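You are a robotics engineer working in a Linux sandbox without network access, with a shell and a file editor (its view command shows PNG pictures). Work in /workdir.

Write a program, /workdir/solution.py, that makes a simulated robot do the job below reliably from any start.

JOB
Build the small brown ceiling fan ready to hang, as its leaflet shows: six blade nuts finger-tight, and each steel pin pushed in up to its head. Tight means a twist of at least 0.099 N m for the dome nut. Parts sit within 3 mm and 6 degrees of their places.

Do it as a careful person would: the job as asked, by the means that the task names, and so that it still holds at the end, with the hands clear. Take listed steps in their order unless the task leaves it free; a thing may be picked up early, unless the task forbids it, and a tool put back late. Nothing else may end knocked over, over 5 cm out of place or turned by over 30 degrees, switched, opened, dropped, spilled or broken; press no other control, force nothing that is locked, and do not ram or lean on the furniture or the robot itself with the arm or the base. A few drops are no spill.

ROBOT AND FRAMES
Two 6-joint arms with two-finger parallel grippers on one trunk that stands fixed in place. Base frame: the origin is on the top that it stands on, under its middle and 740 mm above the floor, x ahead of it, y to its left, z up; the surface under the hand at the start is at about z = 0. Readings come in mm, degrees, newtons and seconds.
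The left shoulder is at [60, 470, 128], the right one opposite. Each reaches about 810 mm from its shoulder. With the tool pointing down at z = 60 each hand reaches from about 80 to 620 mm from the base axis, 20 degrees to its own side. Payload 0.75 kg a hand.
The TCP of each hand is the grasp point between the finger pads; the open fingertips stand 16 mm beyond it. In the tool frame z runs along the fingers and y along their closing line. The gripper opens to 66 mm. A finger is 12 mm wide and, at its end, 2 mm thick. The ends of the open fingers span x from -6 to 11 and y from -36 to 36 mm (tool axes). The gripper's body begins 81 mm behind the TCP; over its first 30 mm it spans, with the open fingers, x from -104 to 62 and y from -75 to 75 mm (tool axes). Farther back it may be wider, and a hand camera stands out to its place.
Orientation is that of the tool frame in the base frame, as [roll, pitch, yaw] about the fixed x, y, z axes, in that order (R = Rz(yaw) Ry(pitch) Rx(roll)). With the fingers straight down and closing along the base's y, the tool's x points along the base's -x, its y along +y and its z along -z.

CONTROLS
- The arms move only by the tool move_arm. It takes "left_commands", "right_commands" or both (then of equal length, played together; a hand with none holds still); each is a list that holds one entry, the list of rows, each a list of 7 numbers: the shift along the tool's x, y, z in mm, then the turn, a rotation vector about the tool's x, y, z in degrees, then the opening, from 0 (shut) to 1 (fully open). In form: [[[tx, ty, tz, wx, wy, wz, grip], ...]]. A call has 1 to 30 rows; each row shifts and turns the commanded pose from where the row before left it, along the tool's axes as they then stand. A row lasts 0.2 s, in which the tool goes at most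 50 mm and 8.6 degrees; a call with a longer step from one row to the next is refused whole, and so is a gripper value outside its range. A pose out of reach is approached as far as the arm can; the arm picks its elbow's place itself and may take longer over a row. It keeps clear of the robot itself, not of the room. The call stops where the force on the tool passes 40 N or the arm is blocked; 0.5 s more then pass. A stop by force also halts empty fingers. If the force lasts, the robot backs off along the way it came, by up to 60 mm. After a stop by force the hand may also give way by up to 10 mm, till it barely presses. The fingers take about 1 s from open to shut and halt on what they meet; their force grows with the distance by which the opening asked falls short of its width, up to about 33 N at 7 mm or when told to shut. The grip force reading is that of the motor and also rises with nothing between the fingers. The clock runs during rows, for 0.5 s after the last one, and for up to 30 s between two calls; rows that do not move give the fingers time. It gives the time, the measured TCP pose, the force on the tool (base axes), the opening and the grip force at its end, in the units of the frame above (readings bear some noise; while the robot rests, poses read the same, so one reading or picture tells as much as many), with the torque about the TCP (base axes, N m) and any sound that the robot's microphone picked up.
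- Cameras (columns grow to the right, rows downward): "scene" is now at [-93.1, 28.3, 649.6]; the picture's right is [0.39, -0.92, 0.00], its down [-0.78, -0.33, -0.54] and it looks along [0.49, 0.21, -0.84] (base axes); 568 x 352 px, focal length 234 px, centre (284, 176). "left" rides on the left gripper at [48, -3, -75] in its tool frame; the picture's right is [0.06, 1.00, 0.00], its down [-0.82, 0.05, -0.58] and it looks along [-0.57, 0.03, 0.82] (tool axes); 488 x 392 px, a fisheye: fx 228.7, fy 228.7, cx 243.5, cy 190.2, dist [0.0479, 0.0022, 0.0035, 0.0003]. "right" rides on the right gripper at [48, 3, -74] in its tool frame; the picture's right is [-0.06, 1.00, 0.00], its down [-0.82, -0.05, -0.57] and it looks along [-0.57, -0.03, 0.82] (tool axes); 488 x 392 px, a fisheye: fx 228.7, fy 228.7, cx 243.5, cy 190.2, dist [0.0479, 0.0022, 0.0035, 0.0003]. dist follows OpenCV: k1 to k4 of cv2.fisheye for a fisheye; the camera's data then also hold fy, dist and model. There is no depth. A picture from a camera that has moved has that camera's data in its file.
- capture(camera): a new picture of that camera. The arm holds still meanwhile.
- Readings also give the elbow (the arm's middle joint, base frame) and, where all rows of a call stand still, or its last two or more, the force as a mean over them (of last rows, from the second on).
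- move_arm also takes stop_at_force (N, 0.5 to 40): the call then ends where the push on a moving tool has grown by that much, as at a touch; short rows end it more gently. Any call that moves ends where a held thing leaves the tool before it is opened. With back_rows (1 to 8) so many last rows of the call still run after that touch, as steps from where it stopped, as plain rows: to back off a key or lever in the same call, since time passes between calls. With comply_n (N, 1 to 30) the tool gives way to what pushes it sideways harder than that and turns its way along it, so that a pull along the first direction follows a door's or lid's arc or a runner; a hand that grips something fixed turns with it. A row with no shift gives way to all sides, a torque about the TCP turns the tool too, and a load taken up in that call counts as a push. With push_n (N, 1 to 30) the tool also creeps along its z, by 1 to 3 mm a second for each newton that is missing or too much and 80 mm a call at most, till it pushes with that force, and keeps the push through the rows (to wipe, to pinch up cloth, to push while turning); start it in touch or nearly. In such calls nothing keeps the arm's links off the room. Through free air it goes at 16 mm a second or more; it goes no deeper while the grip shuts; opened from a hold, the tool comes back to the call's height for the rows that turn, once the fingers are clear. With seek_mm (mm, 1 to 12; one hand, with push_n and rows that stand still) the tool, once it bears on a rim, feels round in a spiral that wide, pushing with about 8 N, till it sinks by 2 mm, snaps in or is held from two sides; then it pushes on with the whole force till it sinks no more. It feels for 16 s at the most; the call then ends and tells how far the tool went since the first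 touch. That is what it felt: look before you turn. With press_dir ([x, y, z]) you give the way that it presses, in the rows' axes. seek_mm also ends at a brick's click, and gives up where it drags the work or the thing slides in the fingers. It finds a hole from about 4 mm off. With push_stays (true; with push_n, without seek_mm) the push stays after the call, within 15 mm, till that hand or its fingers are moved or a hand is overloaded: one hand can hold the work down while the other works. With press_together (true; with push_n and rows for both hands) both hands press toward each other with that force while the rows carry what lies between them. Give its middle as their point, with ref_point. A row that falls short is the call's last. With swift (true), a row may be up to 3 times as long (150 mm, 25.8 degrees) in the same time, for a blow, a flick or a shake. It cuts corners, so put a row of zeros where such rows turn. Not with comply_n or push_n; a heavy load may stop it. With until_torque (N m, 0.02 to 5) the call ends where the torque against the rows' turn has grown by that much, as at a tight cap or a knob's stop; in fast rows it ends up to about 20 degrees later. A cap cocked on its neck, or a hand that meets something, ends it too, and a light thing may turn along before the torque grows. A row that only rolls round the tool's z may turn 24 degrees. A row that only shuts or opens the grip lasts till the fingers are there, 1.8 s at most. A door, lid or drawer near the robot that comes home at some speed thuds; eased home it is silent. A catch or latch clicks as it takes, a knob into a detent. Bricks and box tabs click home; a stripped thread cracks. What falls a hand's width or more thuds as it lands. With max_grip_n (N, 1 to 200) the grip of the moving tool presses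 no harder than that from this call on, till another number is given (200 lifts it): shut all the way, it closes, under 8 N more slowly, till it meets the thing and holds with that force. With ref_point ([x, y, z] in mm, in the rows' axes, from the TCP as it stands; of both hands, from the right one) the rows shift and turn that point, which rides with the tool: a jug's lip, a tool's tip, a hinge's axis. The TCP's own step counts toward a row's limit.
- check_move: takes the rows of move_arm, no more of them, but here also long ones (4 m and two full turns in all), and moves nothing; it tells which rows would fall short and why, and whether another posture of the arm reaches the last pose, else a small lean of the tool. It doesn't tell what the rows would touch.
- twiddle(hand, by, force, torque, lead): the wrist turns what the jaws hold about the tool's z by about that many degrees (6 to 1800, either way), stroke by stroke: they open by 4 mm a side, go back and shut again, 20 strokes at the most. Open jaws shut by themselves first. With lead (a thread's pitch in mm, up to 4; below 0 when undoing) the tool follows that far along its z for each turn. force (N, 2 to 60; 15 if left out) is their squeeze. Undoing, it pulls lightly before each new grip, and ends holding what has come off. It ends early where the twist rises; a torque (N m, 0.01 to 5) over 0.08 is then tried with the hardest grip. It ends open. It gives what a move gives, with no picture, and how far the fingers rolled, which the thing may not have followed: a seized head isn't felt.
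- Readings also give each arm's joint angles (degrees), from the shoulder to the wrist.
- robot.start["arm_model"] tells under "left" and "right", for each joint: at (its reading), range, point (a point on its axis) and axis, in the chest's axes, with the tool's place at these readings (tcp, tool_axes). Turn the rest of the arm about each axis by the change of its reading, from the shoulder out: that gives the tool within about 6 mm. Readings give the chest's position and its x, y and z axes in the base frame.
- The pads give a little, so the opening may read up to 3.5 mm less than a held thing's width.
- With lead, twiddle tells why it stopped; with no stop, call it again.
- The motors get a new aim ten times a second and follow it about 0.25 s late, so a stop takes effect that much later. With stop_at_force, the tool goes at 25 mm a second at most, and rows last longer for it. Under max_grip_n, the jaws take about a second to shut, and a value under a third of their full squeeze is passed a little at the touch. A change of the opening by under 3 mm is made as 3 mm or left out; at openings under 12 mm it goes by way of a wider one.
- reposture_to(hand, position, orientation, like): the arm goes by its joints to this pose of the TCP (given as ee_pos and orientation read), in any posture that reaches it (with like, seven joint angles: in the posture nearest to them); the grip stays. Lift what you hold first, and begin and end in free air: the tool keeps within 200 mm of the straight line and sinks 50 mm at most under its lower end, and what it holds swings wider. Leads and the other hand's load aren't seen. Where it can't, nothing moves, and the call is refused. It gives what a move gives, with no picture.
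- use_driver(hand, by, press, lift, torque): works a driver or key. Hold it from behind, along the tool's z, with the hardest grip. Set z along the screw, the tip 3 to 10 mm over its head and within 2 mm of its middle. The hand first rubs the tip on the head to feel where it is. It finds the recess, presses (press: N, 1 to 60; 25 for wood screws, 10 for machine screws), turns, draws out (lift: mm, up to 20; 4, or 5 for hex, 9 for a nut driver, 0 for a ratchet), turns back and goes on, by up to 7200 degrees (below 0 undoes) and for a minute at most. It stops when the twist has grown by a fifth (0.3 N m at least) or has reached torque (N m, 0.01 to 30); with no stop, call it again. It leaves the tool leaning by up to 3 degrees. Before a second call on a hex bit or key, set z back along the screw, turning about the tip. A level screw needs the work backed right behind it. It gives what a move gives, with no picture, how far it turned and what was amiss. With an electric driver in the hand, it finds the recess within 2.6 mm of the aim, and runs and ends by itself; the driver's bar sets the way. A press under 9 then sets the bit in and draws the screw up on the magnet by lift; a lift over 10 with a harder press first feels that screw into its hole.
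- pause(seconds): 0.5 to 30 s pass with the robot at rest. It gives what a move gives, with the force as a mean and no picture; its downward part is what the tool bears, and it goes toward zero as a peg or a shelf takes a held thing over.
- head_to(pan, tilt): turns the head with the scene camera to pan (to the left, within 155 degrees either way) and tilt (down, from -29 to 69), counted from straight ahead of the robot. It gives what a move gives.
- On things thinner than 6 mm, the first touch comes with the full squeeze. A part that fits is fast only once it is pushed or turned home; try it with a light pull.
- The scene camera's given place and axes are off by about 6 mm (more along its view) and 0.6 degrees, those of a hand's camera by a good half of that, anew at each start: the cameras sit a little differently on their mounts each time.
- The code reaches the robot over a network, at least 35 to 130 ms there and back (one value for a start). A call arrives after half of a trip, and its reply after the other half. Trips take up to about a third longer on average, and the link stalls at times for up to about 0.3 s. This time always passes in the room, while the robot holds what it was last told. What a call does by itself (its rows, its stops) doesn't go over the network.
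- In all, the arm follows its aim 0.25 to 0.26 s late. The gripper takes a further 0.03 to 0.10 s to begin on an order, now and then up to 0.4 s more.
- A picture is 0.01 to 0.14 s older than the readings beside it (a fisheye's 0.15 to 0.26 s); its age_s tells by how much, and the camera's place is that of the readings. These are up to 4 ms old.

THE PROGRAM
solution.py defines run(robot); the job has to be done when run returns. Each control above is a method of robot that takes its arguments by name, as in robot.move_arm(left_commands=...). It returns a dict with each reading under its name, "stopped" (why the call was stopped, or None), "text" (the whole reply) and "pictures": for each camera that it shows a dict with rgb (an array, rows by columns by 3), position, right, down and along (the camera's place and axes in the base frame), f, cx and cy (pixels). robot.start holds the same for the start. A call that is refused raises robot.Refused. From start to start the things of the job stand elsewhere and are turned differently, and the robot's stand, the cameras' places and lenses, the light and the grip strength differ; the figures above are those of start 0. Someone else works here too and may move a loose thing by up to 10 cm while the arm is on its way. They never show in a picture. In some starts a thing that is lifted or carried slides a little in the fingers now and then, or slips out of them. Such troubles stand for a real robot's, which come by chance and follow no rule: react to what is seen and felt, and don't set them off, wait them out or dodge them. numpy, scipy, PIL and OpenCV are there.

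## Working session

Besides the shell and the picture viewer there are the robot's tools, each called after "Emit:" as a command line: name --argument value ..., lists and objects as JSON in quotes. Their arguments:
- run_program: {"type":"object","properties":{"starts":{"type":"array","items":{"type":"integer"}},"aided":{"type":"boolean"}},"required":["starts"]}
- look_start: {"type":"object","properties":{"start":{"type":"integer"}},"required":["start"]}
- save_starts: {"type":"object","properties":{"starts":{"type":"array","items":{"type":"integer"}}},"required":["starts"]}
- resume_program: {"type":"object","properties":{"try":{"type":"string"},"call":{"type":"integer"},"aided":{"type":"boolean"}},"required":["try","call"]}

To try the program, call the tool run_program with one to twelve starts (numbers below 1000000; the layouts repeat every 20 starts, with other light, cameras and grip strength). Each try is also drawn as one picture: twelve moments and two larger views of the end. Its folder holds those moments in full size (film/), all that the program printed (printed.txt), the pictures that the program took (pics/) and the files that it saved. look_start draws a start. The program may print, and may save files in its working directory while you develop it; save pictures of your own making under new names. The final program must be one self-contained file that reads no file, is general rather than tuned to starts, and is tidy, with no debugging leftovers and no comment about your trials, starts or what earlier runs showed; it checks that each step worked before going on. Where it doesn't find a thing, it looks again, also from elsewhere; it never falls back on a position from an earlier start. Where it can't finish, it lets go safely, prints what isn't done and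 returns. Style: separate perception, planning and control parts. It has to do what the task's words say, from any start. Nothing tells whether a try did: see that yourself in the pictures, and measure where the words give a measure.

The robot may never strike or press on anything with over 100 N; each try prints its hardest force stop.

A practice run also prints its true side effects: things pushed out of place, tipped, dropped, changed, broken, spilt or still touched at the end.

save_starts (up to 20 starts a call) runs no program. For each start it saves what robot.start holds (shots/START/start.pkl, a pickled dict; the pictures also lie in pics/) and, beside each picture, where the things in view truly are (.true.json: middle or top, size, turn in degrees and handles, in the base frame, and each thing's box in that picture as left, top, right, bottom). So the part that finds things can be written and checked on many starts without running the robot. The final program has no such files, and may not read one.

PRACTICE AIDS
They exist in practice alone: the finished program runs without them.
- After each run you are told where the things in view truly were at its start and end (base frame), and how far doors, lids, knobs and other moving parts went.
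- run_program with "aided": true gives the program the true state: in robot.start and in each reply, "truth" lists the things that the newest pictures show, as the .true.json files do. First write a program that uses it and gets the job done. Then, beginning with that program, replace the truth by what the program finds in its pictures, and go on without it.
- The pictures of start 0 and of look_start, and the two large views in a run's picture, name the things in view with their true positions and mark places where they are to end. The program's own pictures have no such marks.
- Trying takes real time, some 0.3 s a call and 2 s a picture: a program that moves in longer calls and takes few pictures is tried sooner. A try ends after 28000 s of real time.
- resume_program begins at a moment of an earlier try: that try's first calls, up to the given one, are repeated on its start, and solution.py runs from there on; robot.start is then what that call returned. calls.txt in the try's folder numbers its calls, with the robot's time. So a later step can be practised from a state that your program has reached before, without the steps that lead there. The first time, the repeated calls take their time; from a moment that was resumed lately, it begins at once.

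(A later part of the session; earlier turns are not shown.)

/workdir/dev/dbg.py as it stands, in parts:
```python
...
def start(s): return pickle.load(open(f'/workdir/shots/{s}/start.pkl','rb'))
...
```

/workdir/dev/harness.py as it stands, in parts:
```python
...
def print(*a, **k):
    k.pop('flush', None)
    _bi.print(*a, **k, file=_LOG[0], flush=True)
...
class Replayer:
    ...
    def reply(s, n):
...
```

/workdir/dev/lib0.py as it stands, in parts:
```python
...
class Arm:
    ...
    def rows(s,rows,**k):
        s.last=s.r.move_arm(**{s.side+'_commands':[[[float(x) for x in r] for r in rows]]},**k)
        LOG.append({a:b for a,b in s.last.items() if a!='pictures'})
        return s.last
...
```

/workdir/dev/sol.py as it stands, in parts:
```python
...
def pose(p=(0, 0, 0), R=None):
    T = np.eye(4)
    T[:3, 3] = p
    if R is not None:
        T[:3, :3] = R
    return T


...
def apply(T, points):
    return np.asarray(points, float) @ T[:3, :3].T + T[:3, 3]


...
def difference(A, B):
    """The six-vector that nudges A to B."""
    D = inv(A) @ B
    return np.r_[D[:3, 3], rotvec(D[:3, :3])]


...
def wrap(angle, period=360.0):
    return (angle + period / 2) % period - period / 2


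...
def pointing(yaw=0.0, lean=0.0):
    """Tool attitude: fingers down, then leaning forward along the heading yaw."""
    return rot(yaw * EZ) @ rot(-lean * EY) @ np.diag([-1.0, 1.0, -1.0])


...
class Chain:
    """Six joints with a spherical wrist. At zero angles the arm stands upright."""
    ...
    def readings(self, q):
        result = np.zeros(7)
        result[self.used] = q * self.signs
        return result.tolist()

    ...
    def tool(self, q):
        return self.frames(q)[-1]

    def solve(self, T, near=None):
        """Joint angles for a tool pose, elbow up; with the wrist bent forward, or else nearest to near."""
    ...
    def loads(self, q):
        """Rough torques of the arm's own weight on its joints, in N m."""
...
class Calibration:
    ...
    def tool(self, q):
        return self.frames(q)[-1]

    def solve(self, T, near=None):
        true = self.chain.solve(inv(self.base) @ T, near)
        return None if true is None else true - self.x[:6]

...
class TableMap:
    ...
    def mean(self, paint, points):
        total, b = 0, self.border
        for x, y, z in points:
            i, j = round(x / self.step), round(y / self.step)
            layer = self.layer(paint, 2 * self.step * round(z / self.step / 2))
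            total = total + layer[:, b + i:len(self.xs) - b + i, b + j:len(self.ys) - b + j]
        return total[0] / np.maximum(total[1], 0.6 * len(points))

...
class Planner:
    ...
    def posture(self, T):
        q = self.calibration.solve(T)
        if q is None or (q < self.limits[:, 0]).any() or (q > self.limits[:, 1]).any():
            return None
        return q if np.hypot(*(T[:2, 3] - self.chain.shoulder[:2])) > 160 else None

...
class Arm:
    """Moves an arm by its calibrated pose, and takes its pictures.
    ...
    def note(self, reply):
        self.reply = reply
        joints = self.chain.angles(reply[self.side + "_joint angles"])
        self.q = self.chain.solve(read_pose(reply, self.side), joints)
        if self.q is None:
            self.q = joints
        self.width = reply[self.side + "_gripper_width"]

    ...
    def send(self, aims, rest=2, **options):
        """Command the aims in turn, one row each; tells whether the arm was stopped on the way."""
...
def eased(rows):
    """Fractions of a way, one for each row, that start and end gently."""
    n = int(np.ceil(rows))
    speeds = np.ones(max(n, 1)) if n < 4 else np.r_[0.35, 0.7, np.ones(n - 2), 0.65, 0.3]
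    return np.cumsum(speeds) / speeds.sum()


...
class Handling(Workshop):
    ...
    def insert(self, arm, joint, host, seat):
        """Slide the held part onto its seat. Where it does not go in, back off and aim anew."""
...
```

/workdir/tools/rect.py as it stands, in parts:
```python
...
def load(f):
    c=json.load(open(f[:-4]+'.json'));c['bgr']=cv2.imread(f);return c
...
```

```bash
cd /workdir; wc -l runs/026_start[028]/log.txt; grep -v "^detect" runs/026_start8/log.txt | sed -n '/== surveyed/,$p' | cut -c1-200 | head -70
```

```text
  303 runs/026_start0/log.txt
  238 runs/026_start2/log.txt
  268 runs/026_start8/log.txt
  809 total
== surveyed  call 40  t 67  cpu 18  wall {'move_arm': 36, 'capture': 35}
> mount blade#0  @40
> take left blade(243,1,8) lean0/h3  @40
   #43 see_loose s0.80 n665 c0.72  moved(tool axes) [ 0.03 -1.48 -0.58 -0.28 -0.18 -0.15]
   settle 0 calls -> 0.52
   #49 see_held s0.80 n497 c0.65  moved(tool axes) [ 0.11 -0.33  0.14  0.07 -0.08 -0.16]
   #49 see_held+far s0.79 n497 c0.66  moved(tool axes) [ 0.04 -0.34  0.69 -0.09  0.51 -0.18]
   @49 held tool [187.48  -2.42  56.9 ] width 21.1 gripF 32.6 F [0.3, -0.3, -4.2] Tq [-0.1, -0.03, 0.0] lag [-0.02 -1.36 -0.46  0.09  0.25  0.02]
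     hold [ 0.26 -0.34 -0.52  0.07 -0.04 -0.16]
     truth short fan blade [244.0, 0.0, 46.0] yaw 4.0 tilt 1
> insert left blade#0 motor(332,152,68)   @49
> align left motor(332,152,68)  [28. -0. 30.]  @49
   #52 see_held s0.81 n497 c0.19  moved(tool axes) [ 0.06  0.1  -0.21  0.17  0.17  0.04]
   #52 see_fan s0.95 n135 c0.74  moved(tool axes) [0.49 0.51 0.56 0.03 0.04 0.  ]
   settle 4 calls -> 1.24
> advance left  [0. 0. 1.] 8.50  @58
< advance 11.18
   @59  tool [211.14 149.24 100.54] width 21.1 gripF 33.4 F [0.1, -0.6, 4.6] Tq [0.16, -0.19, -0.01] lag [ 0.07  0.42  0.66 -0.06 -0.29  0.17]
   #60 see_held s0.66 n499 c0.34  moved(tool axes) [-0.66  0.11 -1.86  0.1   5.21  0.  ]
   #60 see_held+far s0.80 n501 c0.41  moved(tool axes) [-0.77  0.28 -0.14  0.54  8.01 -0.12]
> advance left  [0. 0. 1.] 30.00  @61
< advance 29.10
   @62  tool [210.99 151.11 111.47] width 21.1 gripF 33.1 F [0.6, -0.3, -4.1] Tq [-0.12, -0.09, -0.02] lag [-0.05 -0.88 -0.55  0.04  0.22 -0.03]
> align left motor(333,151,68)  [28. -0. 30.]  @62
   #65 see_held s0.76 n498 c0.23  moved(tool axes) [-0.11 -0.03 -0.1   0.19 -0.05  0.07]
   #65 see_held+far s0.76 n498 c0.23  moved(tool axes) [-0.11 -0.02 -0.12  0.34 -0.07  0.07]
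   #65 see_fan s0.88 n115 c0.84  moved(tool axes) [-0.12  0.47  0.41  0.02  0.   -0.08]
   settle 4 calls -> 0.52
> advance left  [0. 0. 1.] 8.50  @71
< advance 8.80
   @72  tool [211.93 151.68  99.  ] width 21.1 gripF 33.4 F [1.1, -0.2, 1.3] Tq [0.12, -0.05, -0.01] lag [ 0.09  0.34  0.28  0.12 -0.2   0.19]
   #73 see_held s0.83 n477 c0.43  moved(tool axes) [ 0.12  0.02 -0.02  0.03  0.08 -0.  ]
> advance left  [0. 0. 1.] -2.50  @73
< advance -0.34
   @74  tool [211.73 151.09  89.79] width 21.1 gripF 32.7 F [0.1, -0.4, 5.6] Tq [0.2, -0.19, 0.01] lag [ 0.14  0.59  0.33  0.19 -0.3   0.27]
   #75 see_held s0.82 n497 c0.33  moved(tool axes) [-0.25  0.03 -0.25  0.06  1.87  0.03]
> inspect blade#0  @78
   #79 see_fan s0.91 n123 c0.71  moved(tool axes) [-0.1  -0.02 -0.1   0.09  0.07  0.21]
   #79 inspect s0.76 n656 c0.49  moved(tool axes) [-6.8   1.03  5.02  0.39  8.76 -0.1 ]
   #79 inspect+far s0.76 n654 c0.50  moved(tool axes) [-6.8   1.03  4.98  0.39  8.77 -0.1 ]
< inspect [-0.55  0.57  3.28 -0.53  8.75  0.2 ]
     truth short fan blade [157.0, 150.0, 66.0] yaw 180.0 tilt 9
== done blade#0  call 79  t 142  cpu 19  wall {'move_arm': 86, 'capture': 46}
> screw_on nut#1  @79
> start_nut nut#1  @79
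> take left nut(458,263,7) lean0/h-150  @79
   #83 see_loose s0.74 n90 c0.69  moved(tool axes) [ 0.75 -1.4   0.47 -0.14 -0.15 -6.24]
   settle 1 calls -> 0.50
   #90 see_held s0.86 n53 c0.73  moved(tool axes) [-1.12 -0.31 -0.58 -0.18  0.1  -0.15]
   @90 held tool [456.49 264.46  58.22] width 12.6 gripF 8.0 F [0.8, 0.0, -3.7] Tq [0.0, -0.14, -0.03] lag [-0.02 -1.34 -0.15  0.16  0.06  0.01]
     hold [-0.63 -0.3  -1.11 -0.18  0.08 -0.15]
     truth dome nut [458.0, 262.0, 49.0] yaw -114.0 tilt 0
> align left motor(333,151,68)  [ 0.  0. 34.]  @90
   #94 see_held s0.87 n54 c0.55  moved(tool axes) [-0.13  0.19 -0.03  0.3   0.62 -0.02]
   #94 see_fan s0.87 n460 c0.44  moved(tool axes) [ 0.19  0.65 -0.06 -0.02 -0.07 -0.31]
   settle 4 calls -> 1.42
> advance left  [0. 0. 1.] 6.10  @100
< advance 8.50
   @101  tool [265.69 171.66 103.67] width 12.6 gripF 8.1 F [0.2, -1.6, 6.3] Tq [0.06, 0.06, 0.02] lag [-0.07  0.59  0.39  0.12 -0.17 -0.13]
> sight_nut nut#1  @103
   #104 move_arm: heard: thud
   #105 see_fan s0.76 n331 c0.19  moved(tool axes) [ 0.7   0.71  0.2   0.03 -0.01 -1.05]
   #105 see_fan+far s0.76 n331 c0.19  moved(tool axes) [ 0.8   0.74  0.21  0.03 -0.   -1.13]
   #105 sight_nut s0.31 n122 c0.00  moved(tool axes) [-0.44  0.15 -0.86  0.06 -0.03  2.29]
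trouble: the nut is not where it was
> withdraw left  @105
> search nut [263.42 172.87  93.  ]  @107
> screw_on nut#1  @111
> start_nut nut#1  @111
> take left nut(466,77,7) lean0/h93  @111
```

```bash
cd /workdir; for s in 0 2 8; do echo "--- $s"; grep -v "^detect" runs/026_start$s/log.txt | sed -n '/== surveyed/,$p' | grep -A7 -B1 "advance left  \[0. 0. 1.\] 6.10" | grep -v "see_fan\|^--\|^> " | cut -c1-170; done; grep -h "settle" runs/026_start*/log.txt | awk '{print $2, $5}' | tr '\n' ';'; grep -B6 -A6 "46" runs/026_start0/log.txt | grep -B8 -A8 "move_arm: stopped.*46\|force.*46" | cut -c1-220 | head -30
```

```text
--- 0
   settle 4 calls -> 0.72
< advance 9.91
   @118  tool [273.05 175.53 100.88] width 12.5 gripF 10.2 F [-0.3, -0.1, 10.1] Tq [0.04, 0.04, 0.0] lag [ 0.05  0.83  0.37  0.13 -0.04  0.24]
   #122 sight_nut s0.79 n124 c0.68  moved(tool axes) [  4.28  -1.57  -0.62   3.05   1.4  -33.12]
< sight_nut  8.04
   settle 4 calls -> 0.38
< advance 6.88
   @189  tool [272.45 129.32 104.63] width 12.8 gripF 10.4 F [0.0, -0.7, 7.4] Tq [0.07, 0.08, 0.02] lag [ 0.02 -0.02  0.79 -0.02 -0.23 -0.25]
   #193 sight_nut s0.82 n118 c0.70  moved(tool axes) [  2.76   0.65  -1.03  -6.97   0.29 -29.8 ]
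< sight_nut  7.48
--- 2
   settle 4 calls -> 0.68
< advance 8.46
   @115  tool [268.25 171.01 102.49] width 12.6 gripF 10.3 F [0.0, 1.2, 9.6] Tq [0.09, 0.06, 0.02] lag [-0.03  0.52  0.47 -0.01 -0.58 -0.11]
   #119 sight_nut s0.88 n128 c0.70  moved(tool axes) [  4.47  -0.27  -0.34   0.75   0.6  -34.13]
< sight_nut  7.54
   settle 3 calls -> 0.03
< advance 8.67
   @187  tool [267.49 127.63 102.39] width 12.6 gripF 10.3 F [-1.2, 0.8, 9.1] Tq [0.12, 0.01, 0.0] lag [-0.02  0.37  0.62  0.05 -0.54 -0.04]
   #191 sight_nut s0.86 n130 c0.70  moved(tool axes) [  3.65   1.81  -0.98   0.57   0.15 -32.59]
< sight_nut  8.15
--- 8
   settle 4 calls -> 1.42
< advance 8.50
   @101  tool [265.69 171.66 103.67] width 12.6 gripF 8.1 F [0.2, -1.6, 6.3] Tq [0.06, 0.06, 0.02] lag [-0.07  0.59  0.39  0.12 -0.17 -0.13]
   #104 move_arm: heard: thud
   #105 sight_nut s0.31 n122 c0.00  moved(tool axes) [-0.44  0.15 -0.86  0.06 -0.03  2.29]
   settle 1 calls -> 0.32
trouble: the nut is not where it was
   #140 move_arm: heard: thud | stopped in row 9 (left hand): the held thing left the tool; the commanded pose is now the measured one
trouble: the left arm was stopped: stopped in row 9 (left hand): the held thing left the tool; the commanded pose is now the measured one
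   settle 4 calls -> 0.44
< advance 8.30
   @164  tool [262.96 172.77 103.43] width 12.5 gripF 10.5 F [-0.6, 1.4, 8.1] Tq [0.15, 0.02, -0.02] lag [ 0.06  0.44  0.55  0.05 -0.49 -0.15]
   #168 sight_nut s0.80 n107 c0.78  moved(tool axes) [  0.38  -2.66  -0.4   -0.91  -0.1  -33.98]
< sight_nut  7.49
2 0.23;0 0.29;0 0.35;0 0.58;4 0.72;2 0.58;1 0.53;3 0.66;1 0.72;4 0.40;4 0.38;2 0.70;2 0.19;1 0.27;4 0.72;4 1.13;1 0.64;4 30.69;0 0.42;3 0.34;4 1.16;4 0.76;1 0.56;4 1.66;4 0.55;3 0.27;2 0.62;1 0.54;4 0.71;2 0.32;4 0.43;3 0.29;2 0.62;4 0.20;2 0.28;4 0.76;4 0.68;2 0.80;2 0.51;2 0.46;2 0.52;2 0.57;3 0.03;4 0.77;4 0.47;0 0.52;2 0.82;1 0.53;3 0.63;2 0.56;4 1.85;0 0.46;2 0.48;1 0.47;0 0.42;3 0.54;4 1.10;0 0.38;1 0.38;1 0.54;2 0.61;0 0.57;4 0.93;0 0.58;4 3.48;4 1.62;1 0.39;3 0.60;4 1.83;2 0.63;0 0.32;3 0.63;1 0.60;4 2.17;0 0.52;4 1.24;4 0.52;1 0.50;4 1.42;4 2.08;1 0.32;4 1.51;4 0.44;4 1.75;1 0.48;0 0.63;1 0.69;3 0.13;2 0.34;1 0.48;4 5.84;4 13.07;4 25.19;4 28.09;4 25.69;2 0.42;2 0.60;1 0.41;2 0.42;4 0.94;0 0.47;0 0.42;3 0.56;0 0.26;2 0.54;2 0.37;2 0.62;4 0.69;< screw_on False
--
> mount blade#3  @261
> park blade(351,-111,8)  @261
> call_right_arm   @261
> take right blade(351,-111,8) lean0/h2  @262
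   #264 see_loose s0.85 n656 c0.68  moved(tool axes) [-1.44  1.37  0.68 -0.54  0.43 -0.09]
   settle 4 calls -> 30.69
   #271 move_arm: stops so far: 1, the hardest at 46 N | stopped in row 7 (right hand): the force on the tool passed its limit at 46 N (the readings are from after the stop); the commanded pose is now the measured one
   #272 move_arm: stops so far: 1, the hardest at 46 N
   #273 move_arm: stops so far: 1, the hardest at 46 N
trouble: the blade is not where it was
> withdraw right  @273
   #274 move_arm: stops so far: 1, the hardest at 46 N
   #275 move_arm: stops so far: 1, the hardest at 46 N
   #276 move_arm: stops so far: 1, the hardest at 46 N
> search blade [ 353.05 -109.72    7.36]  @276
```

```bash
cd /workdir; grep -v "^detect" runs/026_start2/log.txt | sed -n '/> start_nut nut#1/,/done nut#1/p' | grep -v "see_fan" | cut -c1-170 | tail -42; grep -h "move_arm:" runs/026_start*/log.txt | cut -c1-200 | sed 's/#[0-9]*//' | sort | uniq -c | sort -rn | head -20
```

```text
> start_nut nut#1  @91
> take left nut(481,288,7) lean0/h-165  @91
   #94 see_loose s0.72 n93 c0.73  moved(tool axes) [-0.75 -0.38 -0.01 -0.06  0.44  2.02]
   settle 4 calls -> 0.76
   #104 see_held s0.98 n62 c0.74  moved(tool axes) [-0.48  0.13 -0.94  0.01 -0.09 -0.54]
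   @104 held tool [481.48 290.84  58.09] width 12.4 gripF 10.2 F [-0.7, 0.4, -3.5] Tq [-0.08, -0.1, 0.01] lag [-0.09 -1.37 -0.13  0.09  0.02 -0.17]
     hold [-0.66  0.05 -1.99  0.01 -0.39 -0.54]
     truth dome nut [478.0, 294.0, 49.0] yaw -78.0 tilt 1
> align left motor(337,146,68)  [ 0.  0. 34.]  @104
   #108 see_held s0.93 n64 c0.50  moved(tool axes) [ 0.09  0.01 -0.03 -0.11 -0.28  0.19]
   settle 4 calls -> 0.68
> advance left  [0. 0. 1.] 6.10  @114
< advance 8.46
   @115  tool [268.25 171.01 102.49] width 12.6 gripF 10.3 F [0.0, 1.2, 9.6] Tq [0.09, 0.06, 0.02] lag [-0.03  0.52  0.47 -0.01 -0.58 -0.11]
> sight_nut nut#1  @117
   #119 sight_nut s0.88 n128 c0.70  moved(tool axes) [  4.47  -0.27  -0.34   0.75   0.6  -34.13]
< sight_nut  7.54
> run_down nut#1  7.54  @119
   settle 2 calls -> 0.80
< run_down False
> sight_nut nut#1  @127
   #129 sight_nut s0.88 n124 c0.71  moved(tool axes) [  3.43   2.29  -0.05   0.56   0.66 -38.06]
< sight_nut  4.56
> run_down nut#1  4.56  @129
   settle 2 calls -> 0.51
< run_down False
> sight_nut nut#1  @137
   #139 sight_nut s0.74 n107 c0.66  moved(tool axes) [  3.83   2.01  -0.58   0.14   0.32 -37.9 ]
< sight_nut  2.05
> run_down nut#1  2.05  @139
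   settle 2 calls -> 0.46
   #143 move_arm: stopped in row 8 (left hand): the torque grew by the amount asked; the commanded pose is now the measured one
< run_down True
> sight_nut nut#1  @143
   #145 sight_nut s0.85 n109 c0.66  moved(tool axes) [  3.3    1.22  -0.25   0.44   0.43 -32.71]
< sight_nut  2.13
> tighten nut#1   @145
   settle 2 calls -> 0.52
< tighten True
< screw_on False
     truth dome nut [267.0, 174.0, 86.0] yaw 166.0 tilt 0
== done nut#1  call 165  t 302  cpu 20  wall {'move_arm': 278, 'capture': 56}
     56     move_arm: stops so far: 1, the hardest at 46 N
      2     move_arm: stopped in row 4 (left hand): the torque grew by the amount asked; the commanded pose is now the measured one
      2     move_arm: stopped in row 10 (left hand): the torque grew by the amount asked; the commanded pose is now the measured one
      1     move_arm: stops so far: 1, the hardest at 46 N | stopped in row 7 (right hand): the force on the tool passed its limit at 46 N (the readings are from after the stop); the commanded pose is now
      1     move_arm: stopped in row 9 (left hand): the torque grew by the amount asked; the commanded pose is now the measured one
      1     move_arm: stopped in row 8 (left hand): the torque grew by the amount asked; the commanded pose is now the measured one
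      1     move_arm: stopped in row 8 (left hand): the held thing left the tool; the commanded pose is now the measured one
      1     move_arm: stopped in row 7 (left hand): the torque grew by the amount asked; the commanded pose is now the measured one
      1     move_arm: left hand out of reach, approached as far as the arm can: row 1 (row 1: the arm can't take that pose from this posture; short by 0.0 mm and 4.0 degrees)
      1     move_arm: heard: thud | stopped in row 9 (left hand): the held thing left the tool; the commanded pose is now the measured one
      1     move_arm: heard: thud
```

```bash
cd /workdir; export OPENBLAS_NUM_THREADS=1; python - <<'EOF'
import pickle, numpy as np
np.set_printoptions(precision=1, suppress=True, linewidth=200)
for s,rng,side in ((0,range(261,273),'right'),):
    L=pickle.load(open(f'runs/026_start{s}/log.pkl','rb'))
    for n in rng:
        name,k,r=L[n]
        if name!='move_arm': print(n,name); continue
        key=[x for x in k if 'commands' in x][0]; rows=np.array(k[key][0])
        print(n,key[:5],len(rows),'sum',rows[:,:6].sum(0),'pos',r[side+'_ee_pos'],r[side+'_orientation'],'F',r[side+'_wrist_force'],'q',np.array(r[side+'_joint angles'])[[0,1,3,4,5,6]])
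EOF
grep -n "settle 4 calls -> \(5.84\|13\|25\|28\)" runs/026_start*/log.txt; grep -n "short by" runs/026_start*/log.txt | cut -c1-60; sed -n 75,157p src/i_survey.py
```

```text
261 capture
262 left_ 18 sum [ 125.1  235.8 -147.   -11.8   11.1 -101.8] pos [294.9, -473.4, 327.7] [179.2, -0.2, 179.5] F [0.6, 0.5, -0.1] q [ -1.6 -20.2  91.3   0.9 109.2  -0.9]
263 right 18 sum [  8.3 344.7 274.8  -0.9   0.7   0.6] pos [295.2, -124.4, 62.7] [178.5, -0.4, 179.0] F [1.1, 0.2, 2.5] q [55.2 17.3 99.3  1.4 62.4 55.5]
264 capture
265 right 4 sum [-1.1  1.7 20.1 -1.1  0.3  0.1] pos [296.4, -121.8, 43.6] [177.6, -0.8, 178.6] F [0.6, 0.4, 1.2] q [ 54.9  19.2 100.5   2.3  58.8  55.1]
266 right 8 sum [-0.7 -1.4 18.9  0.  -0.2 -0.1] pos [301.6, -122.1, 32.2] [177.0, 0.0, 178.5] F [-1.2, -4.1, 18.0] q [ 54.4  20.2 101.5   2.1  55.9  54.7]
267 right 5 sum [ 1.2 -1.7  2.7  1.   0.4  0.2] pos [312.1, -128.0, 31.1] [177.0, 0.5, 176.5] F [4.4, -4.9, 13.8] q [ 53.   20.4 101.4   1.6  55.4  55.6]
268 right 3 sum [ 3.6 -6.1  5.2  0.4  0.7 -0.3] pos [312.2, -128.0, 30.9] [176.7, 0.3, 176.6] F [5.0, -4.6, 22.2] q [ 52.9  20.3 101.5   1.9  55.3  55.2]
269 right 5 sum [ 1.8 -2.6  1.7  1.   0.3  0.1] pos [312.1, -128.0, 30.9] [177.1, 0.3, 176.5] F [5.2, -2.4, 24.3] q [ 53.   20.5 101.3   1.7  55.7  55.5]
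270 right 5 sum [ 3.2 -5.6  3.9  0.2  0.7 -0.2] pos [312.5, -128.4, 30.7] [176.9, -0.1, 176.3] F [5.9, -2.2, 26.2] q [ 52.7  20.5 101.2   2.2  55.8  55.1]
271 right 8 sum [-27.2 -16.3   6.9  -0.4  -0.7   4.3] pos [313.0, -128.2, 30.9] [176.4, -0.4, 176.7] F [-0.7, -1.7, 5.7] q [ 52.3  20.5 101.3   3.   55.5  54. ]
272 right 1 sum [0. 0. 0. 0. 0. 0.] pos [313.4, -127.5, 31.8] [176.2, -0.3, 176.7] F [0.2, 0.1, 0.8] q [ 52.4  20.4 101.3   2.9  55.4  54. ]
runs/026_start8/log.txt:180:   settle 4 calls -> 5.84
runs/026_start8/log.txt:190:   settle 4 calls -> 13.07
runs/026_start8/log.txt:201:   settle 4 calls -> 25.19
runs/026_start8/log.txt:211:   settle 4 calls -> 28.09
runs/026_start8/log.txt:221:   settle 4 calls -> 25.69
runs/026_start8/log.txt:191:   #289 move_arm: left hand out 
                self.motor.fitted = self.motor.firm = True
                self.room.things.append(self.motor)
                return view
            if pan is not None:
                self.robot.head_to(pan=pan, tilt=55)
                picture = self.robot.capture(camera="scene")["pictures"]["scene"]
        raise Trouble("the motor is not to be seen")

    def survey(self):
        arm, room = self.left, self.room
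        room.things, room.holders, room.boards = [], [], []
        scene = self.overview()
        unknown = UNSEEN + [(lump, shift(-20)) for lump, _ in find_backdrop(scene)]
        unknown += [(Lump(drum((45, -20), (45, 215)), 100), found.T) for found in detect(ROD, [scene], [self.motor], 2)]
        views = self.calibrate(arm, self.motor, ROUND_THE_MOTOR, unknown)
        self.motor.T = drilled(arm.calibration.landmark(), SPINDLE_BORES, views, (0, 120, 240))
        for x, y, reach, yaw, lean in OVER_THE_TABLE:
            views.append(self.look_at(arm, self.motor.T[:3, 3] + (x, y, 0), reach, ranked(yaw, lean), unknown))
        views = [view for view in views if view]
        for kind, count in KIT.items():
            if kind.paint != BROWN and not room.boards:
                room.boards = find_backdrop(self.trued(scene))
            self.admit(kind, detect(kind, views, room.things, count, fixtures=room.fixtures + room.boards))
        for kind, count in KIT.items():
            while len(room.loose(kind)) < count and self.search(kind):
                pass
        return views

    def trued(self, view):
        """The head's view, with its pose set right by the things that are known."""
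        whole = sum((t.kind.mesh.at(t.T) for t in self.room.things), Mesh())
        error = fit(whole, [(np.eye(4), spread([6, 6, 12, 1, 1, 1], view.T, np.eye(4)))], [view])
        view.T = inv(error.T) @ view.T
        return view

    def calibrate(self, arm, landmark, sides, unknown):
        """Find an arm's errors by looking at a thing from several sides. Gives the views."""
        self.find_fingers(arm)
        arm.calibration.anchor, views = landmark.T, []
        target = apply(landmark.T, landmark.kind.core.mean(0))
        for yaw, lean, reach in sides:
            view = self.look_at(arm, target, reach, ranked(yaw, lean), unknown)
            if view:
                self.sight_landmark(arm, view, landmark.kind)
                views.append(view)
        if len(arm.calibration.sightings) < 0.6 * len(sides):
            raise Trouble(f"the {arm.side} hand's camera does not make out the {landmark.kind.name}")
        return [arm.view_of(*view.shot) for view in views]

    def call_right_arm(self):
        """Calibrate the right arm on the blade that lies nearest to it, or else on the motor."""
        arm, calibration = self.right, self.right.calibration
        self.go_home(self.left)
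        if not calibration.sightings:
            landmark = min(self.room.loose(BLADE) + [self.motor], key=lambda t: t.T[1, 3])
            try:
                self.calibrate(arm, landmark, FROM_THE_RIGHT, UNSEEN)
            except Trouble:
                calibration.sightings.clear()
                raise
            calibration.base = landmark.T @ inv(calibration.landmark()) @ calibration.base

    def search(self, kind, near=None):
        """Look for a part that is missing: first round the place where it was, then all over the table."""
        middle, room, views = self.motor.T[:3, 3], self.room, []
        spots = [middle + (x, y, 0) for x, y, *_ in OVER_THE_TABLE]
        if near is not None:
            spots = [near * (1, 1, 0)] * 2 + sorted(spots, key=lambda spot: np.linalg.norm(spot - near))
        for spot in spots:
            self.glances += 1
            view = self.look_at(self.left, spot, 270, ranked(137.5 * self.glances, 15), UNSEEN)
            views += [view] if view else []
            if view and len(views) > 1:
                found = detect(kind, views[-4:], room.things, 1, around(spot, 140), room.fixtures + room.boards)
                if found:
                    return self.admit(kind, found)
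        return []

    def admit(self, kind, results):
        things = [Thing(kind, found.T) for found in results]
        self.room.things += things
        self.room.holders += [lump for found in results for lump in found.holder]
        return things
```

```bash
cd /workdir; cat tools/build.sh; cat > dev/x_lag.py <<'EOF'

import pickle
def run(robot):
    rng=np.random.default_rng(int(abs(robot.start['left_ee_pos'][0])*10)); out=[]; texts=[]
    for side,count in (('left',26),('right',7)):
        arm=Arm(robot,side); ch=arm.chain; sg=1 if side=='left' else -1
        def repost(aim):
            T=ch.tool(aim); e=Rotation.from_matrix(T[:3,:3]).as_euler('xyz',degrees=True)
            try:
                r=robot.reposture_to(hand=side,position=T[:3,3].tolist(),orientation=e.tolist(),like=ch.readings(aim))
            except robot.Refused as e:
                texts.append(str(e)); return False
            arm.note(r); arm.aim=aim.copy(); return True
        q0=arm.q.copy(); repost(q0.copy()); out.append((side,'first',q0,q0,q0,arm.q.copy(),arm.reply['t']))
        for k in range(count):
            while True:
                p=(rng.uniform(200,420),sg*rng.uniform(60,360),rng.uniform(215,330)); lean=rng.choice([0,0,rng.uniform(0,65)])
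                T=pose(p,pointing(rng.uniform(-150,60)*sg,lean)); q=ch.solve(T)
                if q is None or arm.planner.posture(T) is None or abs(q[4])<25: continue
                if all(ch.tool(x)[2,3]>205 for x in np.linspace(arm.aim,q,9)): break
            a=arm.aim.copy(); n=int(np.abs(q-a).max()/5)+3; q0=arm.q.copy()
            stopped=arm.send([a+(q-a)*s for s in eased(n)],rest=1)
            out.append((side,'stop' if stopped else 'travel',a,arm.aim.copy(),q0,arm.q.copy(),arm.reply['t']))
            for i in range(12):
                a,q0=arm.aim.copy(),arm.q.copy()
                step=rng.uniform(-1,1,6)*np.array([1,2,2,1.5,1.5,1.5])*rng.choice([0.5,1,2])-0.25*(a-q)
                if i%2 or stopped and i==0:
                    if repost(a+step): out.append((side,'repost',a,arm.aim.copy(),q0,arm.q.copy(),arm.reply['t']))
                else:
                    arm.send([a+step*s for s in (1/3,2/3,1)],rest=1); out.append((side,'move',a,arm.aim.copy(),q0,arm.q.copy(),arm.reply['t']))
        a=arm.aim.copy(); n=int(np.abs(arm.home-a).max()/5)+3; arm.send([a+(arm.home-a)*s for s in eased(n)],rest=1)
    pickle.dump((out,texts,{k:v for k,v in robot.start.items() if k!='pictures'}),open('out.pkl','wb')); print(len(out),texts[:3])
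EOF
tools/build.sh dev/x_lag.py; python -c "import solution"
```

```text
#!/bin/bash
# build.sh [extra files]: concatenates src/*.py (+extras) into solution.py ; also dev/sol.py without extras
cd /workdir; cat src/*.py > dev/sol.py; cat src/*.py "$@" > solution.py
```

Emit:
run_program --starts '[0,3,5,7]' --aided true

```text
start 0: the simulator could not run this start; take another

start 3: the simulator could not run this start; take another

start 5: the program ran to its end; ended at 620 s after 441 calls; force stops 0; side effects: none; picture: runs/028_start5/film.png
truly, at the start (base frame, mm): short fan blade middle [371.0, -7.0, 8.0], turned 1.0 degrees; short fan blade middle [363.0, -109.0, 8.0], turned 2.0 degrees; short fan blade middle [465.0, -213.0, 8.0], turned 1.0 degrees; down rod middle [385.0, 490.0, 105.0], turned -90.0 degrees; steel pin middle [440.0, 410.0, 15.0], turned -177.0 degrees; bell canopy middle [282.0, 322.0, 33.0], turned -109.0 degrees; trim ring middle [377.0, 342.0, 6.0], turned -85.0 degrees; cup canopy middle [276.0, 450.0, 27.0], turned -96.0 degrees; shackle middle [375.0, 399.0, 31.0], turned -109.0 degrees; steel pin middle [480.0, 410.0, 15.0], turned -3.0 degrees; rubber reel middle [430.0, 335.0, 23.0], turned 0.0 degrees; steel pin middle [520.0, 410.0, 15.0], turned -177.0 degrees; dome nut middle [434.0, 234.0, 8.0], turned -60.0 degrees; dome nut middle [459.0, 277.0, 8.0], turned -62.0 degrees; dome nut middle [449.0, 142.0, 8.0], turned -63.0 degrees; dome nut middle [497.0, 252.0, 8.0], turned -62.0 degrees
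truly, at the end (base frame, mm): short fan blade middle [371.0, -7.0, 8.0], turned 1.0 degrees; short fan blade middle [363.0, -109.0, 8.0], turned 2.0 degrees; short fan blade middle [465.0, -213.0, 8.0], turned 1.0 degrees; down rod middle [385.0, 490.0, 105.0], turned -90.0 degrees; steel pin middle [440.0, 410.0, 15.0], turned -177.0 degrees; bell canopy middle [282.0, 322.0, 33.0], turned -109.0 degrees; trim ring middle [377.0, 342.0, 6.0], turned -85.0 degrees; cup canopy middle [276.0, 450.0, 27.0], turned -96.0 degrees; shackle middle [375.0, 399.0, 31.0], turned -109.0 degrees; steel pin middle [480.0, 410.0, 15.0], turned -3.0 degrees; rubber reel middle [430.0, 335.0, 23.0], turned 0.0 degrees; steel pin middle [520.0, 410.0, 15.0], turned -177.0 degrees; dome nut middle [434.0, 234.0, 8.0], turned -60.0 degrees; dome nut middle [459.0, 277.0, 8.0], turned -62.0 degrees; dome nut middle [449.0, 142.0, 8.0], turned -63.0 degrees; dome nut middle [497.0, 252.0, 8.0], turned -62.0 degrees
431 []

start 7: the simulator could not run this start; take another
```

```bash
cd /workdir; ls -la runs/ | tail -6; ls runs/028*; tail -3 runs/028_start5/calls.txt; free -m
```

```text
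drwxr-xr-x  4 agent agent 4096 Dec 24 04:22 027_start0
drwxr-xr-x  4 agent agent 4096 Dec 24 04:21 027_start3
drwxr-xr-x  4 agent agent 4096 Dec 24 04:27 028_start0
drwxr-xr-x  4 agent agent 4096 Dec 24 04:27 028_start3
drwxr-xr-x  4 agent agent 4096 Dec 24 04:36 028_start5
drwxr-xr-x  4 agent agent 4096 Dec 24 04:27 028_start7
runs/028_start0:
pics
printed.txt
solution.py

runs/028_start3:
pics
printed.txt
solution.py

runs/028_start5:
calls.txt
film
film.png
out.pkl
pics
printed.txt
solution.py

runs/028_start7:
pics
printed.txt
solution.py
439 614.3 s move_arm
440 615.1 s reposture_to
441 620.1 s move_arm
               total        used        free      shared  buff/cache   available
Mem:            3984         306        3744          13         114        3677
Swap:              0           0           0
```

```bash
cd /workdir; cat runs/028_start0/printed.txt | head
grep -n "while " src/*.py; export OPENBLAS_NUM_THREADS=1; cat > dev/t_lag4.py <<'EOF'
import sys; sys.path.insert(0,'dev')
from sol import *
import pickle
from scipy.optimize import least_squares
np.set_printoptions(precision=3, suppress=True, linewidth=200)
out,texts,start=pickle.load(open('runs/028_start5/out.pkl','rb'))
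for side in ('left','right'):
    ch=Chain(start,side); D=[o for o in out if o[0]==side and o[1]!='first']
    print(side,'lowest aim z',min(ch.tool(o[3])[2,3] for o in D), 'first',[ (o[5]-o[4]) for o in out if o[0]==side and o[1]=='first'])
    kind=np.array([o[1] for o in D]); A0,A,Q0,Q=(np.array([o[k] for o in D]) for k in (2,3,4,5)); G=np.array([ch.loads(q) for q in Q])
    for j in range(6):
        def pred(p,m=slice(None)):
            g=G[m,j]; w=p[0]+p[1]*np.abs(g); c=p[2]*g+p[3]
            if j==1: c=c+p[4]*G[m,2]
            return np.clip(Q0[m,j],A[m,j]-c-w,A[m,j]-c+w)
        for name,m in (('move',kind=='move'),('repost',kind=='repost'),('travel',kind=='travel')):
            r=least_squares(lambda p: np.r_[pred(p,m)-Q[m,j],0.02*p],[.2,0,0,0,0],loss='soft_l1',f_scale=.1)
            e=pred(r.x,m)-Q[m,j]; mv=np.abs(pred(r.x,m)-Q0[m,j])
            print(' j%d %-6s'%(j+1,name),r.x,'rms %.3f'%e.std(),'big %.3f small %.3f stay %.3f'%tuple(np.sqrt((e[k]**2).mean()) if k.any() else 0 for k in (mv>.5,(mv>0)&(mv<=.5),mv==0)),'g',G[:,j].min().round(1),G[:,j].max().round(1))
EOF
python dev/t_lag4.py
```

```text
src/c_vision.py:274:    while len(best) < keep and scores.max() > (0.7 * best[0][0] if best else -9):
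src/f_planning.py:162:    while i < len(path) - 1:
src/g_grasps.py:145:    while np.isfinite(scores.max()):
src/i_survey.py:99:            while len(room.loose(kind)) < count and self.search(kind):
src/k_job.py:18:                while self.lost:
left lowest aim z 187.10517918292646 first [array([-0.087,  0.078,  0.019, -0.027,  0.001, -0.   ])]
 j1 move   [ 0.139  0.     0.    -0.018  0.   ] rms 0.145 big 0.177 small 0.129 stay 0.123 g 0.0 0.0
 j1 repost [0.142 0.    0.    0.012 0.   ] rms 0.105 big 0.116 small 0.108 stay 0.051 g 0.0 0.0
 j1 travel [ 0.162  0.     0.    -0.008  0.   ] rms 0.093 big 0.095 small 0.056 stay 0.000 g 0.0 0.0
 j2 move   [ 0.235  0.056 -0.088  0.38  -0.119] rms 0.126 big 0.129 small 0.161 stay 0.098 g -0.4 10.5
 j2 repost [ 0.215  0.064 -0.092  0.366 -0.115] rms 0.106 big 0.119 small 0.108 stay 0.070 g -0.4 10.5
 j2 travel [ 0.084  0.072 -0.085  1.623 -0.396] rms 0.111 big 0.113 small 0.000 stay 0.019 g -0.4 10.5
 j3 move   [-0.506  0.187 -0.101  0.002  0.   ] rms 0.187 big 0.182 small 0.226 stay 0.155 g 4.1 5.3
 j3 repost [ 0.766 -0.067 -0.031 -0.328  0.   ] rms 0.157 big 0.170 small 0.178 stay 0.095 g 4.1 5.3
 j3 travel [ 1.763 -0.292  0.303 -1.876  0.   ] rms 0.165 big 0.166 small 0.000 stay 0.000 g 4.1 5.3
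 j4 move   [ 0.144 -0.03  -0.629  0.017  0.   ] rms 0.184 big 0.178 small 0.197 stay 0.188 g -0.6 0.2
 j4 repost [ 0.152  0.129 -0.65  -0.016  0.   ] rms 0.156 big 0.150 small 0.162 stay 0.184 g -0.6 0.2
 j4 travel [-0.043  2.762  1.628 -0.006  0.   ] rms 0.108 big 0.110 small 0.072 stay 0.000 g -0.6 0.2
 j5 move   [ 0.166  0.21  -0.254  0.022  0.   ] rms 0.181 big 0.191 small 0.178 stay 0.155 g -0.2 0.6
 j5 repost [ 0.26  -0.174 -0.459  0.009  0.   ] rms 0.165 big 0.190 small 0.140 stay 0.104 g -0.2 0.6
 j5 travel [ 0.245 -0.285 -0.698  0.018  0.   ] rms 0.164 big 0.171 small 0.006 stay 0.066 g -0.2 0.6
 j6 move   [ 0.159  1.033 -4.183  0.007  0.   ] rms 0.241 big 0.224 small 0.297 stay 0.180 g -0.0 0.0
 j6 repost [0.193 0.134 1.879 0.024 0.   ] rms 0.181 big 0.199 small 0.163 stay 0.134 g -0.0 0.0
 j6 travel [ 0.216  0.492 -0.279  0.012  0.   ] rms 0.195 big 0.195 small 0.000 stay 0.000 g -0.0 0.0
right lowest aim z 232.32102440364844 first [array([-0.129,  0.256, -0.015,  0.104,  0.06 ,  0.004])]
 j1 move   [ 0.124  0.     0.    -0.007  0.   ] rms 0.091 big 0.105 small 0.060 stay 0.130 g 0.0 0.0
 j1 repost [ 0.164  0.     0.    -0.008  0.   ] rms 0.090 big 0.108 small 0.085 stay 0.044 g 0.0 0.0
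 j1 travel [0.21  0.    0.    0.006 0.   ] rms 0.085 big 0.085 small 0.000 stay 0.000 g 0.0 0.0
 j2 move   [ 0.079  0.074 -0.133  2.144 -0.426] rms 0.117 big 0.129 small 0.119 stay 0.104 g 3.1 9.8
 j2 repost [ 0.286  0.049 -0.097  0.364 -0.1  ] rms 0.088 big 0.100 small 0.085 stay 0.049 g 3.1 9.8
 j2 travel [ 0.621 -0.001 -0.16   0.739 -0.095] rms 0.093 big 0.097 small 0.000 stay 0.061 g 3.1 9.8
 j3 move   [-1.671  0.425 -0.188  0.435  0.   ] rms 0.219 big 0.269 small 0.141 stay 0.230 g 4.3 5.1
 j3 repost [ 0.901 -0.11  -0.16   0.269  0.   ] rms 0.131 big 0.125 small 0.147 stay 0.117 g 4.3 5.1
 j3 travel [-1.904  0.491 -0.652  2.627  0.   ] rms 0.227 big 0.227 small 0.000 stay 0.000 g 4.3 5.1
 j4 move   [ 0.185  0.036 -0.764  0.008  0.   ] rms 0.125 big 0.120 small 0.119 stay 0.146 g -0.5 0.1
 j4 repost [ 0.175  0.076 -0.208  0.043  0.   ] rms 0.121 big 0.102 small 0.152 stay 0.088 g -0.5 0.1
 j4 travel [-0.021  3.444  2.    -0.119  0.   ] rms 0.072 big 0.061 small 0.009 stay 0.143 g -0.5 0.1
 j5 move   [ 0.178 -0.014 -0.746  0.025  0.   ] rms 0.146 big 0.165 small 0.112 stay 0.155 g -0.1 0.2
 j5 repost [ 0.232  0.143 -0.265  0.008  0.   ] rms 0.161 big 0.166 small 0.178 stay 0.065 g -0.1 0.2
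 j5 travel [-0.003  1.24  -0.472  0.188  0.   ] rms 0.157 big 0.163 small 0.114 stay 0.000 g -0.1 0.2
 j6 move   [ 0.177  0.286 -1.994  0.03   0.   ] rms 0.171 big 0.154 small 0.184 stay 0.184 g -0.0 0.0
 j6 repost [ 0.159 -1.361  1.141 -0.02   0.   ] rms 0.167 big 0.173 small 0.171 stay 0.135 g -0.0 0.0
 j6 travel [ 0.31   0.078 -0.287 -0.075  0.   ] rms 0.143 big 0.145 small 0.000 stay 0.000 g -0.0 0.0
```

```bash
cd /workdir; export OPENBLAS_NUM_THREADS=1; cat > dev/t_lag5.py <<'EOF'
import sys; sys.path.insert(0,'dev')
from sol import *
import pickle
from scipy.optimize import least_squares
np.set_printoptions(precision=2, suppress=True, linewidth=200)
out,texts,start=pickle.load(open('runs/028_start5/out.pkl','rb'))
side='left'
ch=Chain(start,side); D=[o for o in out if o[0]==side and o[1]!='first']
kind=np.array([o[1] for o in D]); A0,A,Q0,Q=(np.array([o[k] for o in D]) for k in (2,3,4,5)); G=np.array([ch.loads(q) for q in Q])
E=np.zeros_like(Q); S=np.zeros_like(Q)
for j in range(6):
    def pred(p):
        g=G[:,j]; w=p[0]+p[1]*np.abs(g)*(j==1); c=p[2]*g*(j in(1,3,4))+p[3]
        if j==1: c=c+p[4]*G[:,2]
        return np.clip(Q0[:,j],A[:,j]-c-w,A[:,j]-c+w)
    r=least_squares(lambda p: np.r_[pred(p)-Q[:,j],0.02*p],[.2,0,0,0,0],loss='soft_l1',f_scale=.1)
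    E[:,j]=Q[:,j]-pred(r.x); S[:,j]=np.sign(pred(r.x)-Q0[:,j]); print(j+1,r.x.round(3),E[:,j].std().round(3))
for j in range(6):
    m=(S[:-1,j]!=0)&(S[1:,j]!=0); same=m&(S[:-1,j]==S[1:,j]); opp=m&~same
    d=np.abs(A-A0)[:,j]; k=(S[:,j]!=0)&(kind!='travel')
    print('j',j+1,'autocorr same %.2f opp %.2f'%tuple(np.corrcoef(E[:-1,j][x],E[1:,j][x])[0,1] for x in (same,opp)),'corr with step %.2f'%np.corrcoef((E*S)[k,j],d[k])[0,1], 'vs step',[round((E*S)[k&(d>a)&(d<=b),j].mean(),2) for a,b in((0,.5),(.5,1),(1,2),(2,9))])
for name in ('move','repost'):
    m=(kind==name); print(name); print(np.corrcoef(E[m].T))
    X=np.array([difference(ch.tool(q-e),ch.tool(q)) for q,e in zip(Q[m],E[m])]); print('cart sd',X.std(0))
    X=np.array([apply(ch.tool(q),(0,0,-200))-apply(ch.tool(q-e),(0,0,-200)) for q,e in zip(Q[m],E[m])]); print('wrist sd',X.std(0))
    # regression on all steps
    F=(A-A0)[m]; print('R on steps',np.array([np.linalg.lstsq(F,E[m][:,j],rcond=None)[0] for j in range(6)]).round(3))
# periodicity in aim
for j in range(6):
    k=S[:,j]!=0; best=max((abs(np.mean(E[k,j]*np.exp(2j*np.pi*A[k,j]/P))),P) for P in np.exp(np.linspace(np.log(.2),np.log(60),6000)))
    print('period j',j+1,np.round(best,3),'noise level',(E[k,j].std()/np.sqrt(k.sum())*3).round(3))
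EOF
python dev/t_lag5.py
```

```text
1 [ 0.14  0.    0.   -0.    0.  ] 0.125
2 [ 0.22  0.06 -0.09  0.49 -0.14] 0.118
3 [ 0.42  0.    0.   -0.48  0.  ] 0.179
4 [ 0.15  0.   -0.65  0.    0.  ] 0.17
5 [ 0.22  0.   -0.35  0.    0.  ] 0.177
6 [0.18 0.   0.   0.02 0.  ] 0.213
j 1 autocorr same -0.14 opp -0.15 corr with step 0.04 vs step [np.float64(0.01), np.float64(-0.01), np.float64(0.02), np.float64(0.1)]
j 2 autocorr same -0.14 opp 0.40 corr with step -0.16 vs step [np.float64(0.09), np.float64(-0.0), np.float64(-0.02), np.float64(-0.0)]
j 3 autocorr same 0.08 opp -0.02 corr with step -0.16 vs step [np.float64(0.05), np.float64(0.03), np.float64(0.01), np.float64(-0.04)]
j 4 autocorr same -0.35 opp -0.10 corr with step -0.27 vs step [np.float64(0.07), np.float64(-0.0), np.float64(-0.06), np.float64(-0.05)]
j 5 autocorr same -0.14 opp 0.11 corr with step -0.26 vs step [np.float64(0.05), np.float64(0.03), np.float64(-0.0), np.float64(-0.1)]
j 6 autocorr same -0.04 opp -0.27 corr with step -0.19 vs step [np.float64(0.06), np.float64(0.03), np.float64(0.01), np.float64(-0.06)]
move
[[ 1.    0.05 -0.1  -0.61  0.01  0.71]
 [ 0.05  1.   -0.71 -0.08  0.49  0.07]
 [-0.1  -0.71  1.    0.12 -0.62 -0.17]
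 [-0.61 -0.08  0.12  1.   -0.11 -0.62]
 [ 0.01  0.49 -0.62 -0.11  1.    0.11]
 [ 0.71  0.07 -0.17 -0.62  0.11  1.  ]]
cart sd [0.61 0.58 0.63 0.15 0.15 0.15]
wrist sd [0.59 0.61 0.66]
R on steps [[ 0.02 -0.01 -0.    0.03 -0.   -0.  ]
 [-0.   -0.   -0.01  0.   -0.    0.  ]
 [ 0.03  0.01  0.02 -0.02  0.01  0.01]
 [ 0.01  0.    0.01 -0.02  0.01 -0.02]
 [-0.05 -0.02 -0.01  0.01  0.   -0.01]
 [ 0.05 -0.02 -0.01  0.04 -0.02  0.01]]
repost
[[ 1.   -0.13 -0.04 -0.65 -0.04  0.53]
 [-0.13  1.   -0.68  0.15  0.57 -0.1 ]
 [-0.04 -0.68  1.    0.02 -0.65 -0.06]
 [-0.65  0.15  0.02  1.    0.   -0.55]
 [-0.04  0.57 -0.65  0.    1.    0.1 ]
 [ 0.53 -0.1  -0.06 -0.55  0.1   1.  ]]
cart sd [0.45 0.49 0.53 0.15 0.13 0.15]
wrist sd [0.52 0.55 0.56]
R on steps [[-0.01 -0.    0.    0.02  0.   -0.01]
 [ 0.   -0.01  0.   -0.01 -0.   -0.  ]
 [ 0.01  0.01 -0.02  0.01  0.    0.02]
 [ 0.01  0.    0.   -0.04  0.    0.01]
 [-0.   -0.   -0.   -0.02 -0.04 -0.02]
 [ 0.02 -0.01 -0.01  0.02 -0.01 -0.02]]
period j 1 [0.02 0.26] noise level 0.023
period j 2 [0.02 0.21] noise level 0.024
period j 3 [0.03 0.24] noise level 0.034
period j 4 [0.02 0.27] noise level 0.029
period j 5 [0.03 0.52] noise level 0.032
period j 6 [0.04 4.25] noise level 0.038
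```

```bash
cd /workdir; export OPENBLAS_NUM_THREADS=1; sed -i '/^for j in range(6):$/,$!b' dev/t_lag5.py; python - <<'EOF'
src=open('dev/t_lag5.py').read().split("for j in range(6):\n    m=(S[:-1")[0]
exec(src)
def eul(T): return np.r_[T[:3,3],Rotation.from_matrix(T[:3,:3]).as_euler('xyz',degrees=True)]
P=np.array([eul(ch.tool(a)) for a in A]); X=np.array([eul(ch.tool(a+e)) for a,e in zip(A,E)])-P; X[:,3:]=wrap(X[:,3:])
for name in ('repost','move'):
  k=kind==name
  for j in range(6):
    best=max((abs(np.mean(X[k,j]*np.exp(2j*np.pi*P[k,j]/p))),p) for p in np.exp(np.linspace(np.log(.1),np.log(30),30000)))
    print(name,j,np.round(best,3),'noise',(X[k,j].std()/np.sqrt(k.sum())*3).round(3),'sd',X[k,j].std().round(2),'kurt',(np.mean((X[k,j]-X[k,j].mean())**4)/X[k,j].var()**2).round(1))
  # along the step?
  St=np.array([difference(ch.tool(a),ch.tool(b)) for a,b in zip(A0,A)]); Y=np.array([difference(ch.tool(a),ch.tool(a+e)) for a,e in zip(A,E)])
  for sl in (slice(0,3),slice(3,6)):
    n=np.linalg.norm(St[k,sl],axis=1); o=np.argsort(n); print('  step size vs err',[(n[c].mean().round(1),np.sqrt((Y[k,sl][c]**2).mean()).round(2)) for c in np.array_split(o,5)])
  print('  autocorr',[np.corrcoef(X[1:][k[1:],j],X[:-1][k[1:],j])[0,1].round(2) for j in range(6)], 'lag2',[np.corrcoef(X[2:][k[2:],j],X[:-2][k[2:],j])[0,1].round(2) for j in range(6)])
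EOF
```

```text
1 [ 0.14  0.    0.   -0.    0.  ] 0.125
2 [ 0.22  0.06 -0.09  0.49 -0.14] 0.118
3 [ 0.42  0.    0.   -0.48  0.  ] 0.179
4 [ 0.15  0.   -0.65  0.    0.  ] 0.17
5 [ 0.22  0.   -0.35  0.    0.  ] 0.177
6 [0.18 0.   0.   0.02 0.  ] 0.213
repost 0 [0.11 0.14] noise 0.104 sd 0.43 kurt 3.0
repost 1 [0.11 0.48] noise 0.112 sd 0.47 kurt 2.4
repost 2 [0.13 0.14] noise 0.135 sd 0.56 kurt 3.9
repost 3 [0.04 0.11] noise 0.047 sd 0.2 kurt 7.6
repost 4 [0.03 0.22] noise 0.03 sd 0.13 kurt 2.8
repost 5 [0.05 2.48] noise 0.045 sd 0.19 kurt 6.4
  step size vs err [(np.float64(5.0), np.float64(0.46)), (np.float64(8.5), np.float64(0.48)), (np.float64(11.9), np.float64(0.47)), (np.float64(16.6), np.float64(0.55)), (np.float64(25.6), np.float64(0.49))]
  step size vs err [(np.float64(0.9), np.float64(0.13)), (np.float64(1.6), np.float64(0.13)), (np.float64(2.3), np.float64(0.16)), (np.float64(3.2), np.float64(0.15)), (np.float64(5.2), np.float64(0.13))]
  autocorr [np.float64(0.02), np.float64(0.15), np.float64(-0.07), np.float64(0.0), np.float64(-0.11), np.float64(0.12)] lag2 [np.float64(0.1), np.float64(0.15), np.float64(0.01), np.float64(0.14), np.float64(0.1), np.float64(0.12)]
move 0 [0.12 0.28] noise 0.134 sd 0.56 kurt 3.1
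move 1 [0.14 0.11] noise 0.141 sd 0.59 kurt 2.8
move 2 [0.16 0.28] noise 0.16 sd 0.66 kurt 3.2
move 3 [0.04 0.12] noise 0.05 sd 0.21 kurt 4.5
move 4 [0.03 0.2 ] noise 0.035 sd 0.15 kurt 3.7
move 5 [0.05 0.13] noise 0.048 sd 0.2 kurt 4.3
  step size vs err [(np.float64(4.4), np.float64(0.6)), (np.float64(7.5), np.float64(0.63)), (np.float64(10.8), np.float64(0.6)), (np.float64(14.9), np.float64(0.55)), (np.float64(27.1), np.float64(0.65))]
  step size vs err [(np.float64(0.8), np.float64(0.15)), (np.float64(1.5), np.float64(0.16)), (np.float64(2.1), np.float64(0.16)), (np.float64(3.2), np.float64(0.15)), (np.float64(5.7), np.float64(0.13))]
  autocorr [np.float64(-0.11), np.float64(-0.0), np.float64(-0.09), np.float64(-0.02), np.float64(-0.07), np.float64(-0.05)] lag2 [np.float64(0.01), np.float64(-0.01), np.float64(0.01), np.float64(-0.06), np.float64(-0.03), np.float64(-0.08)]
```

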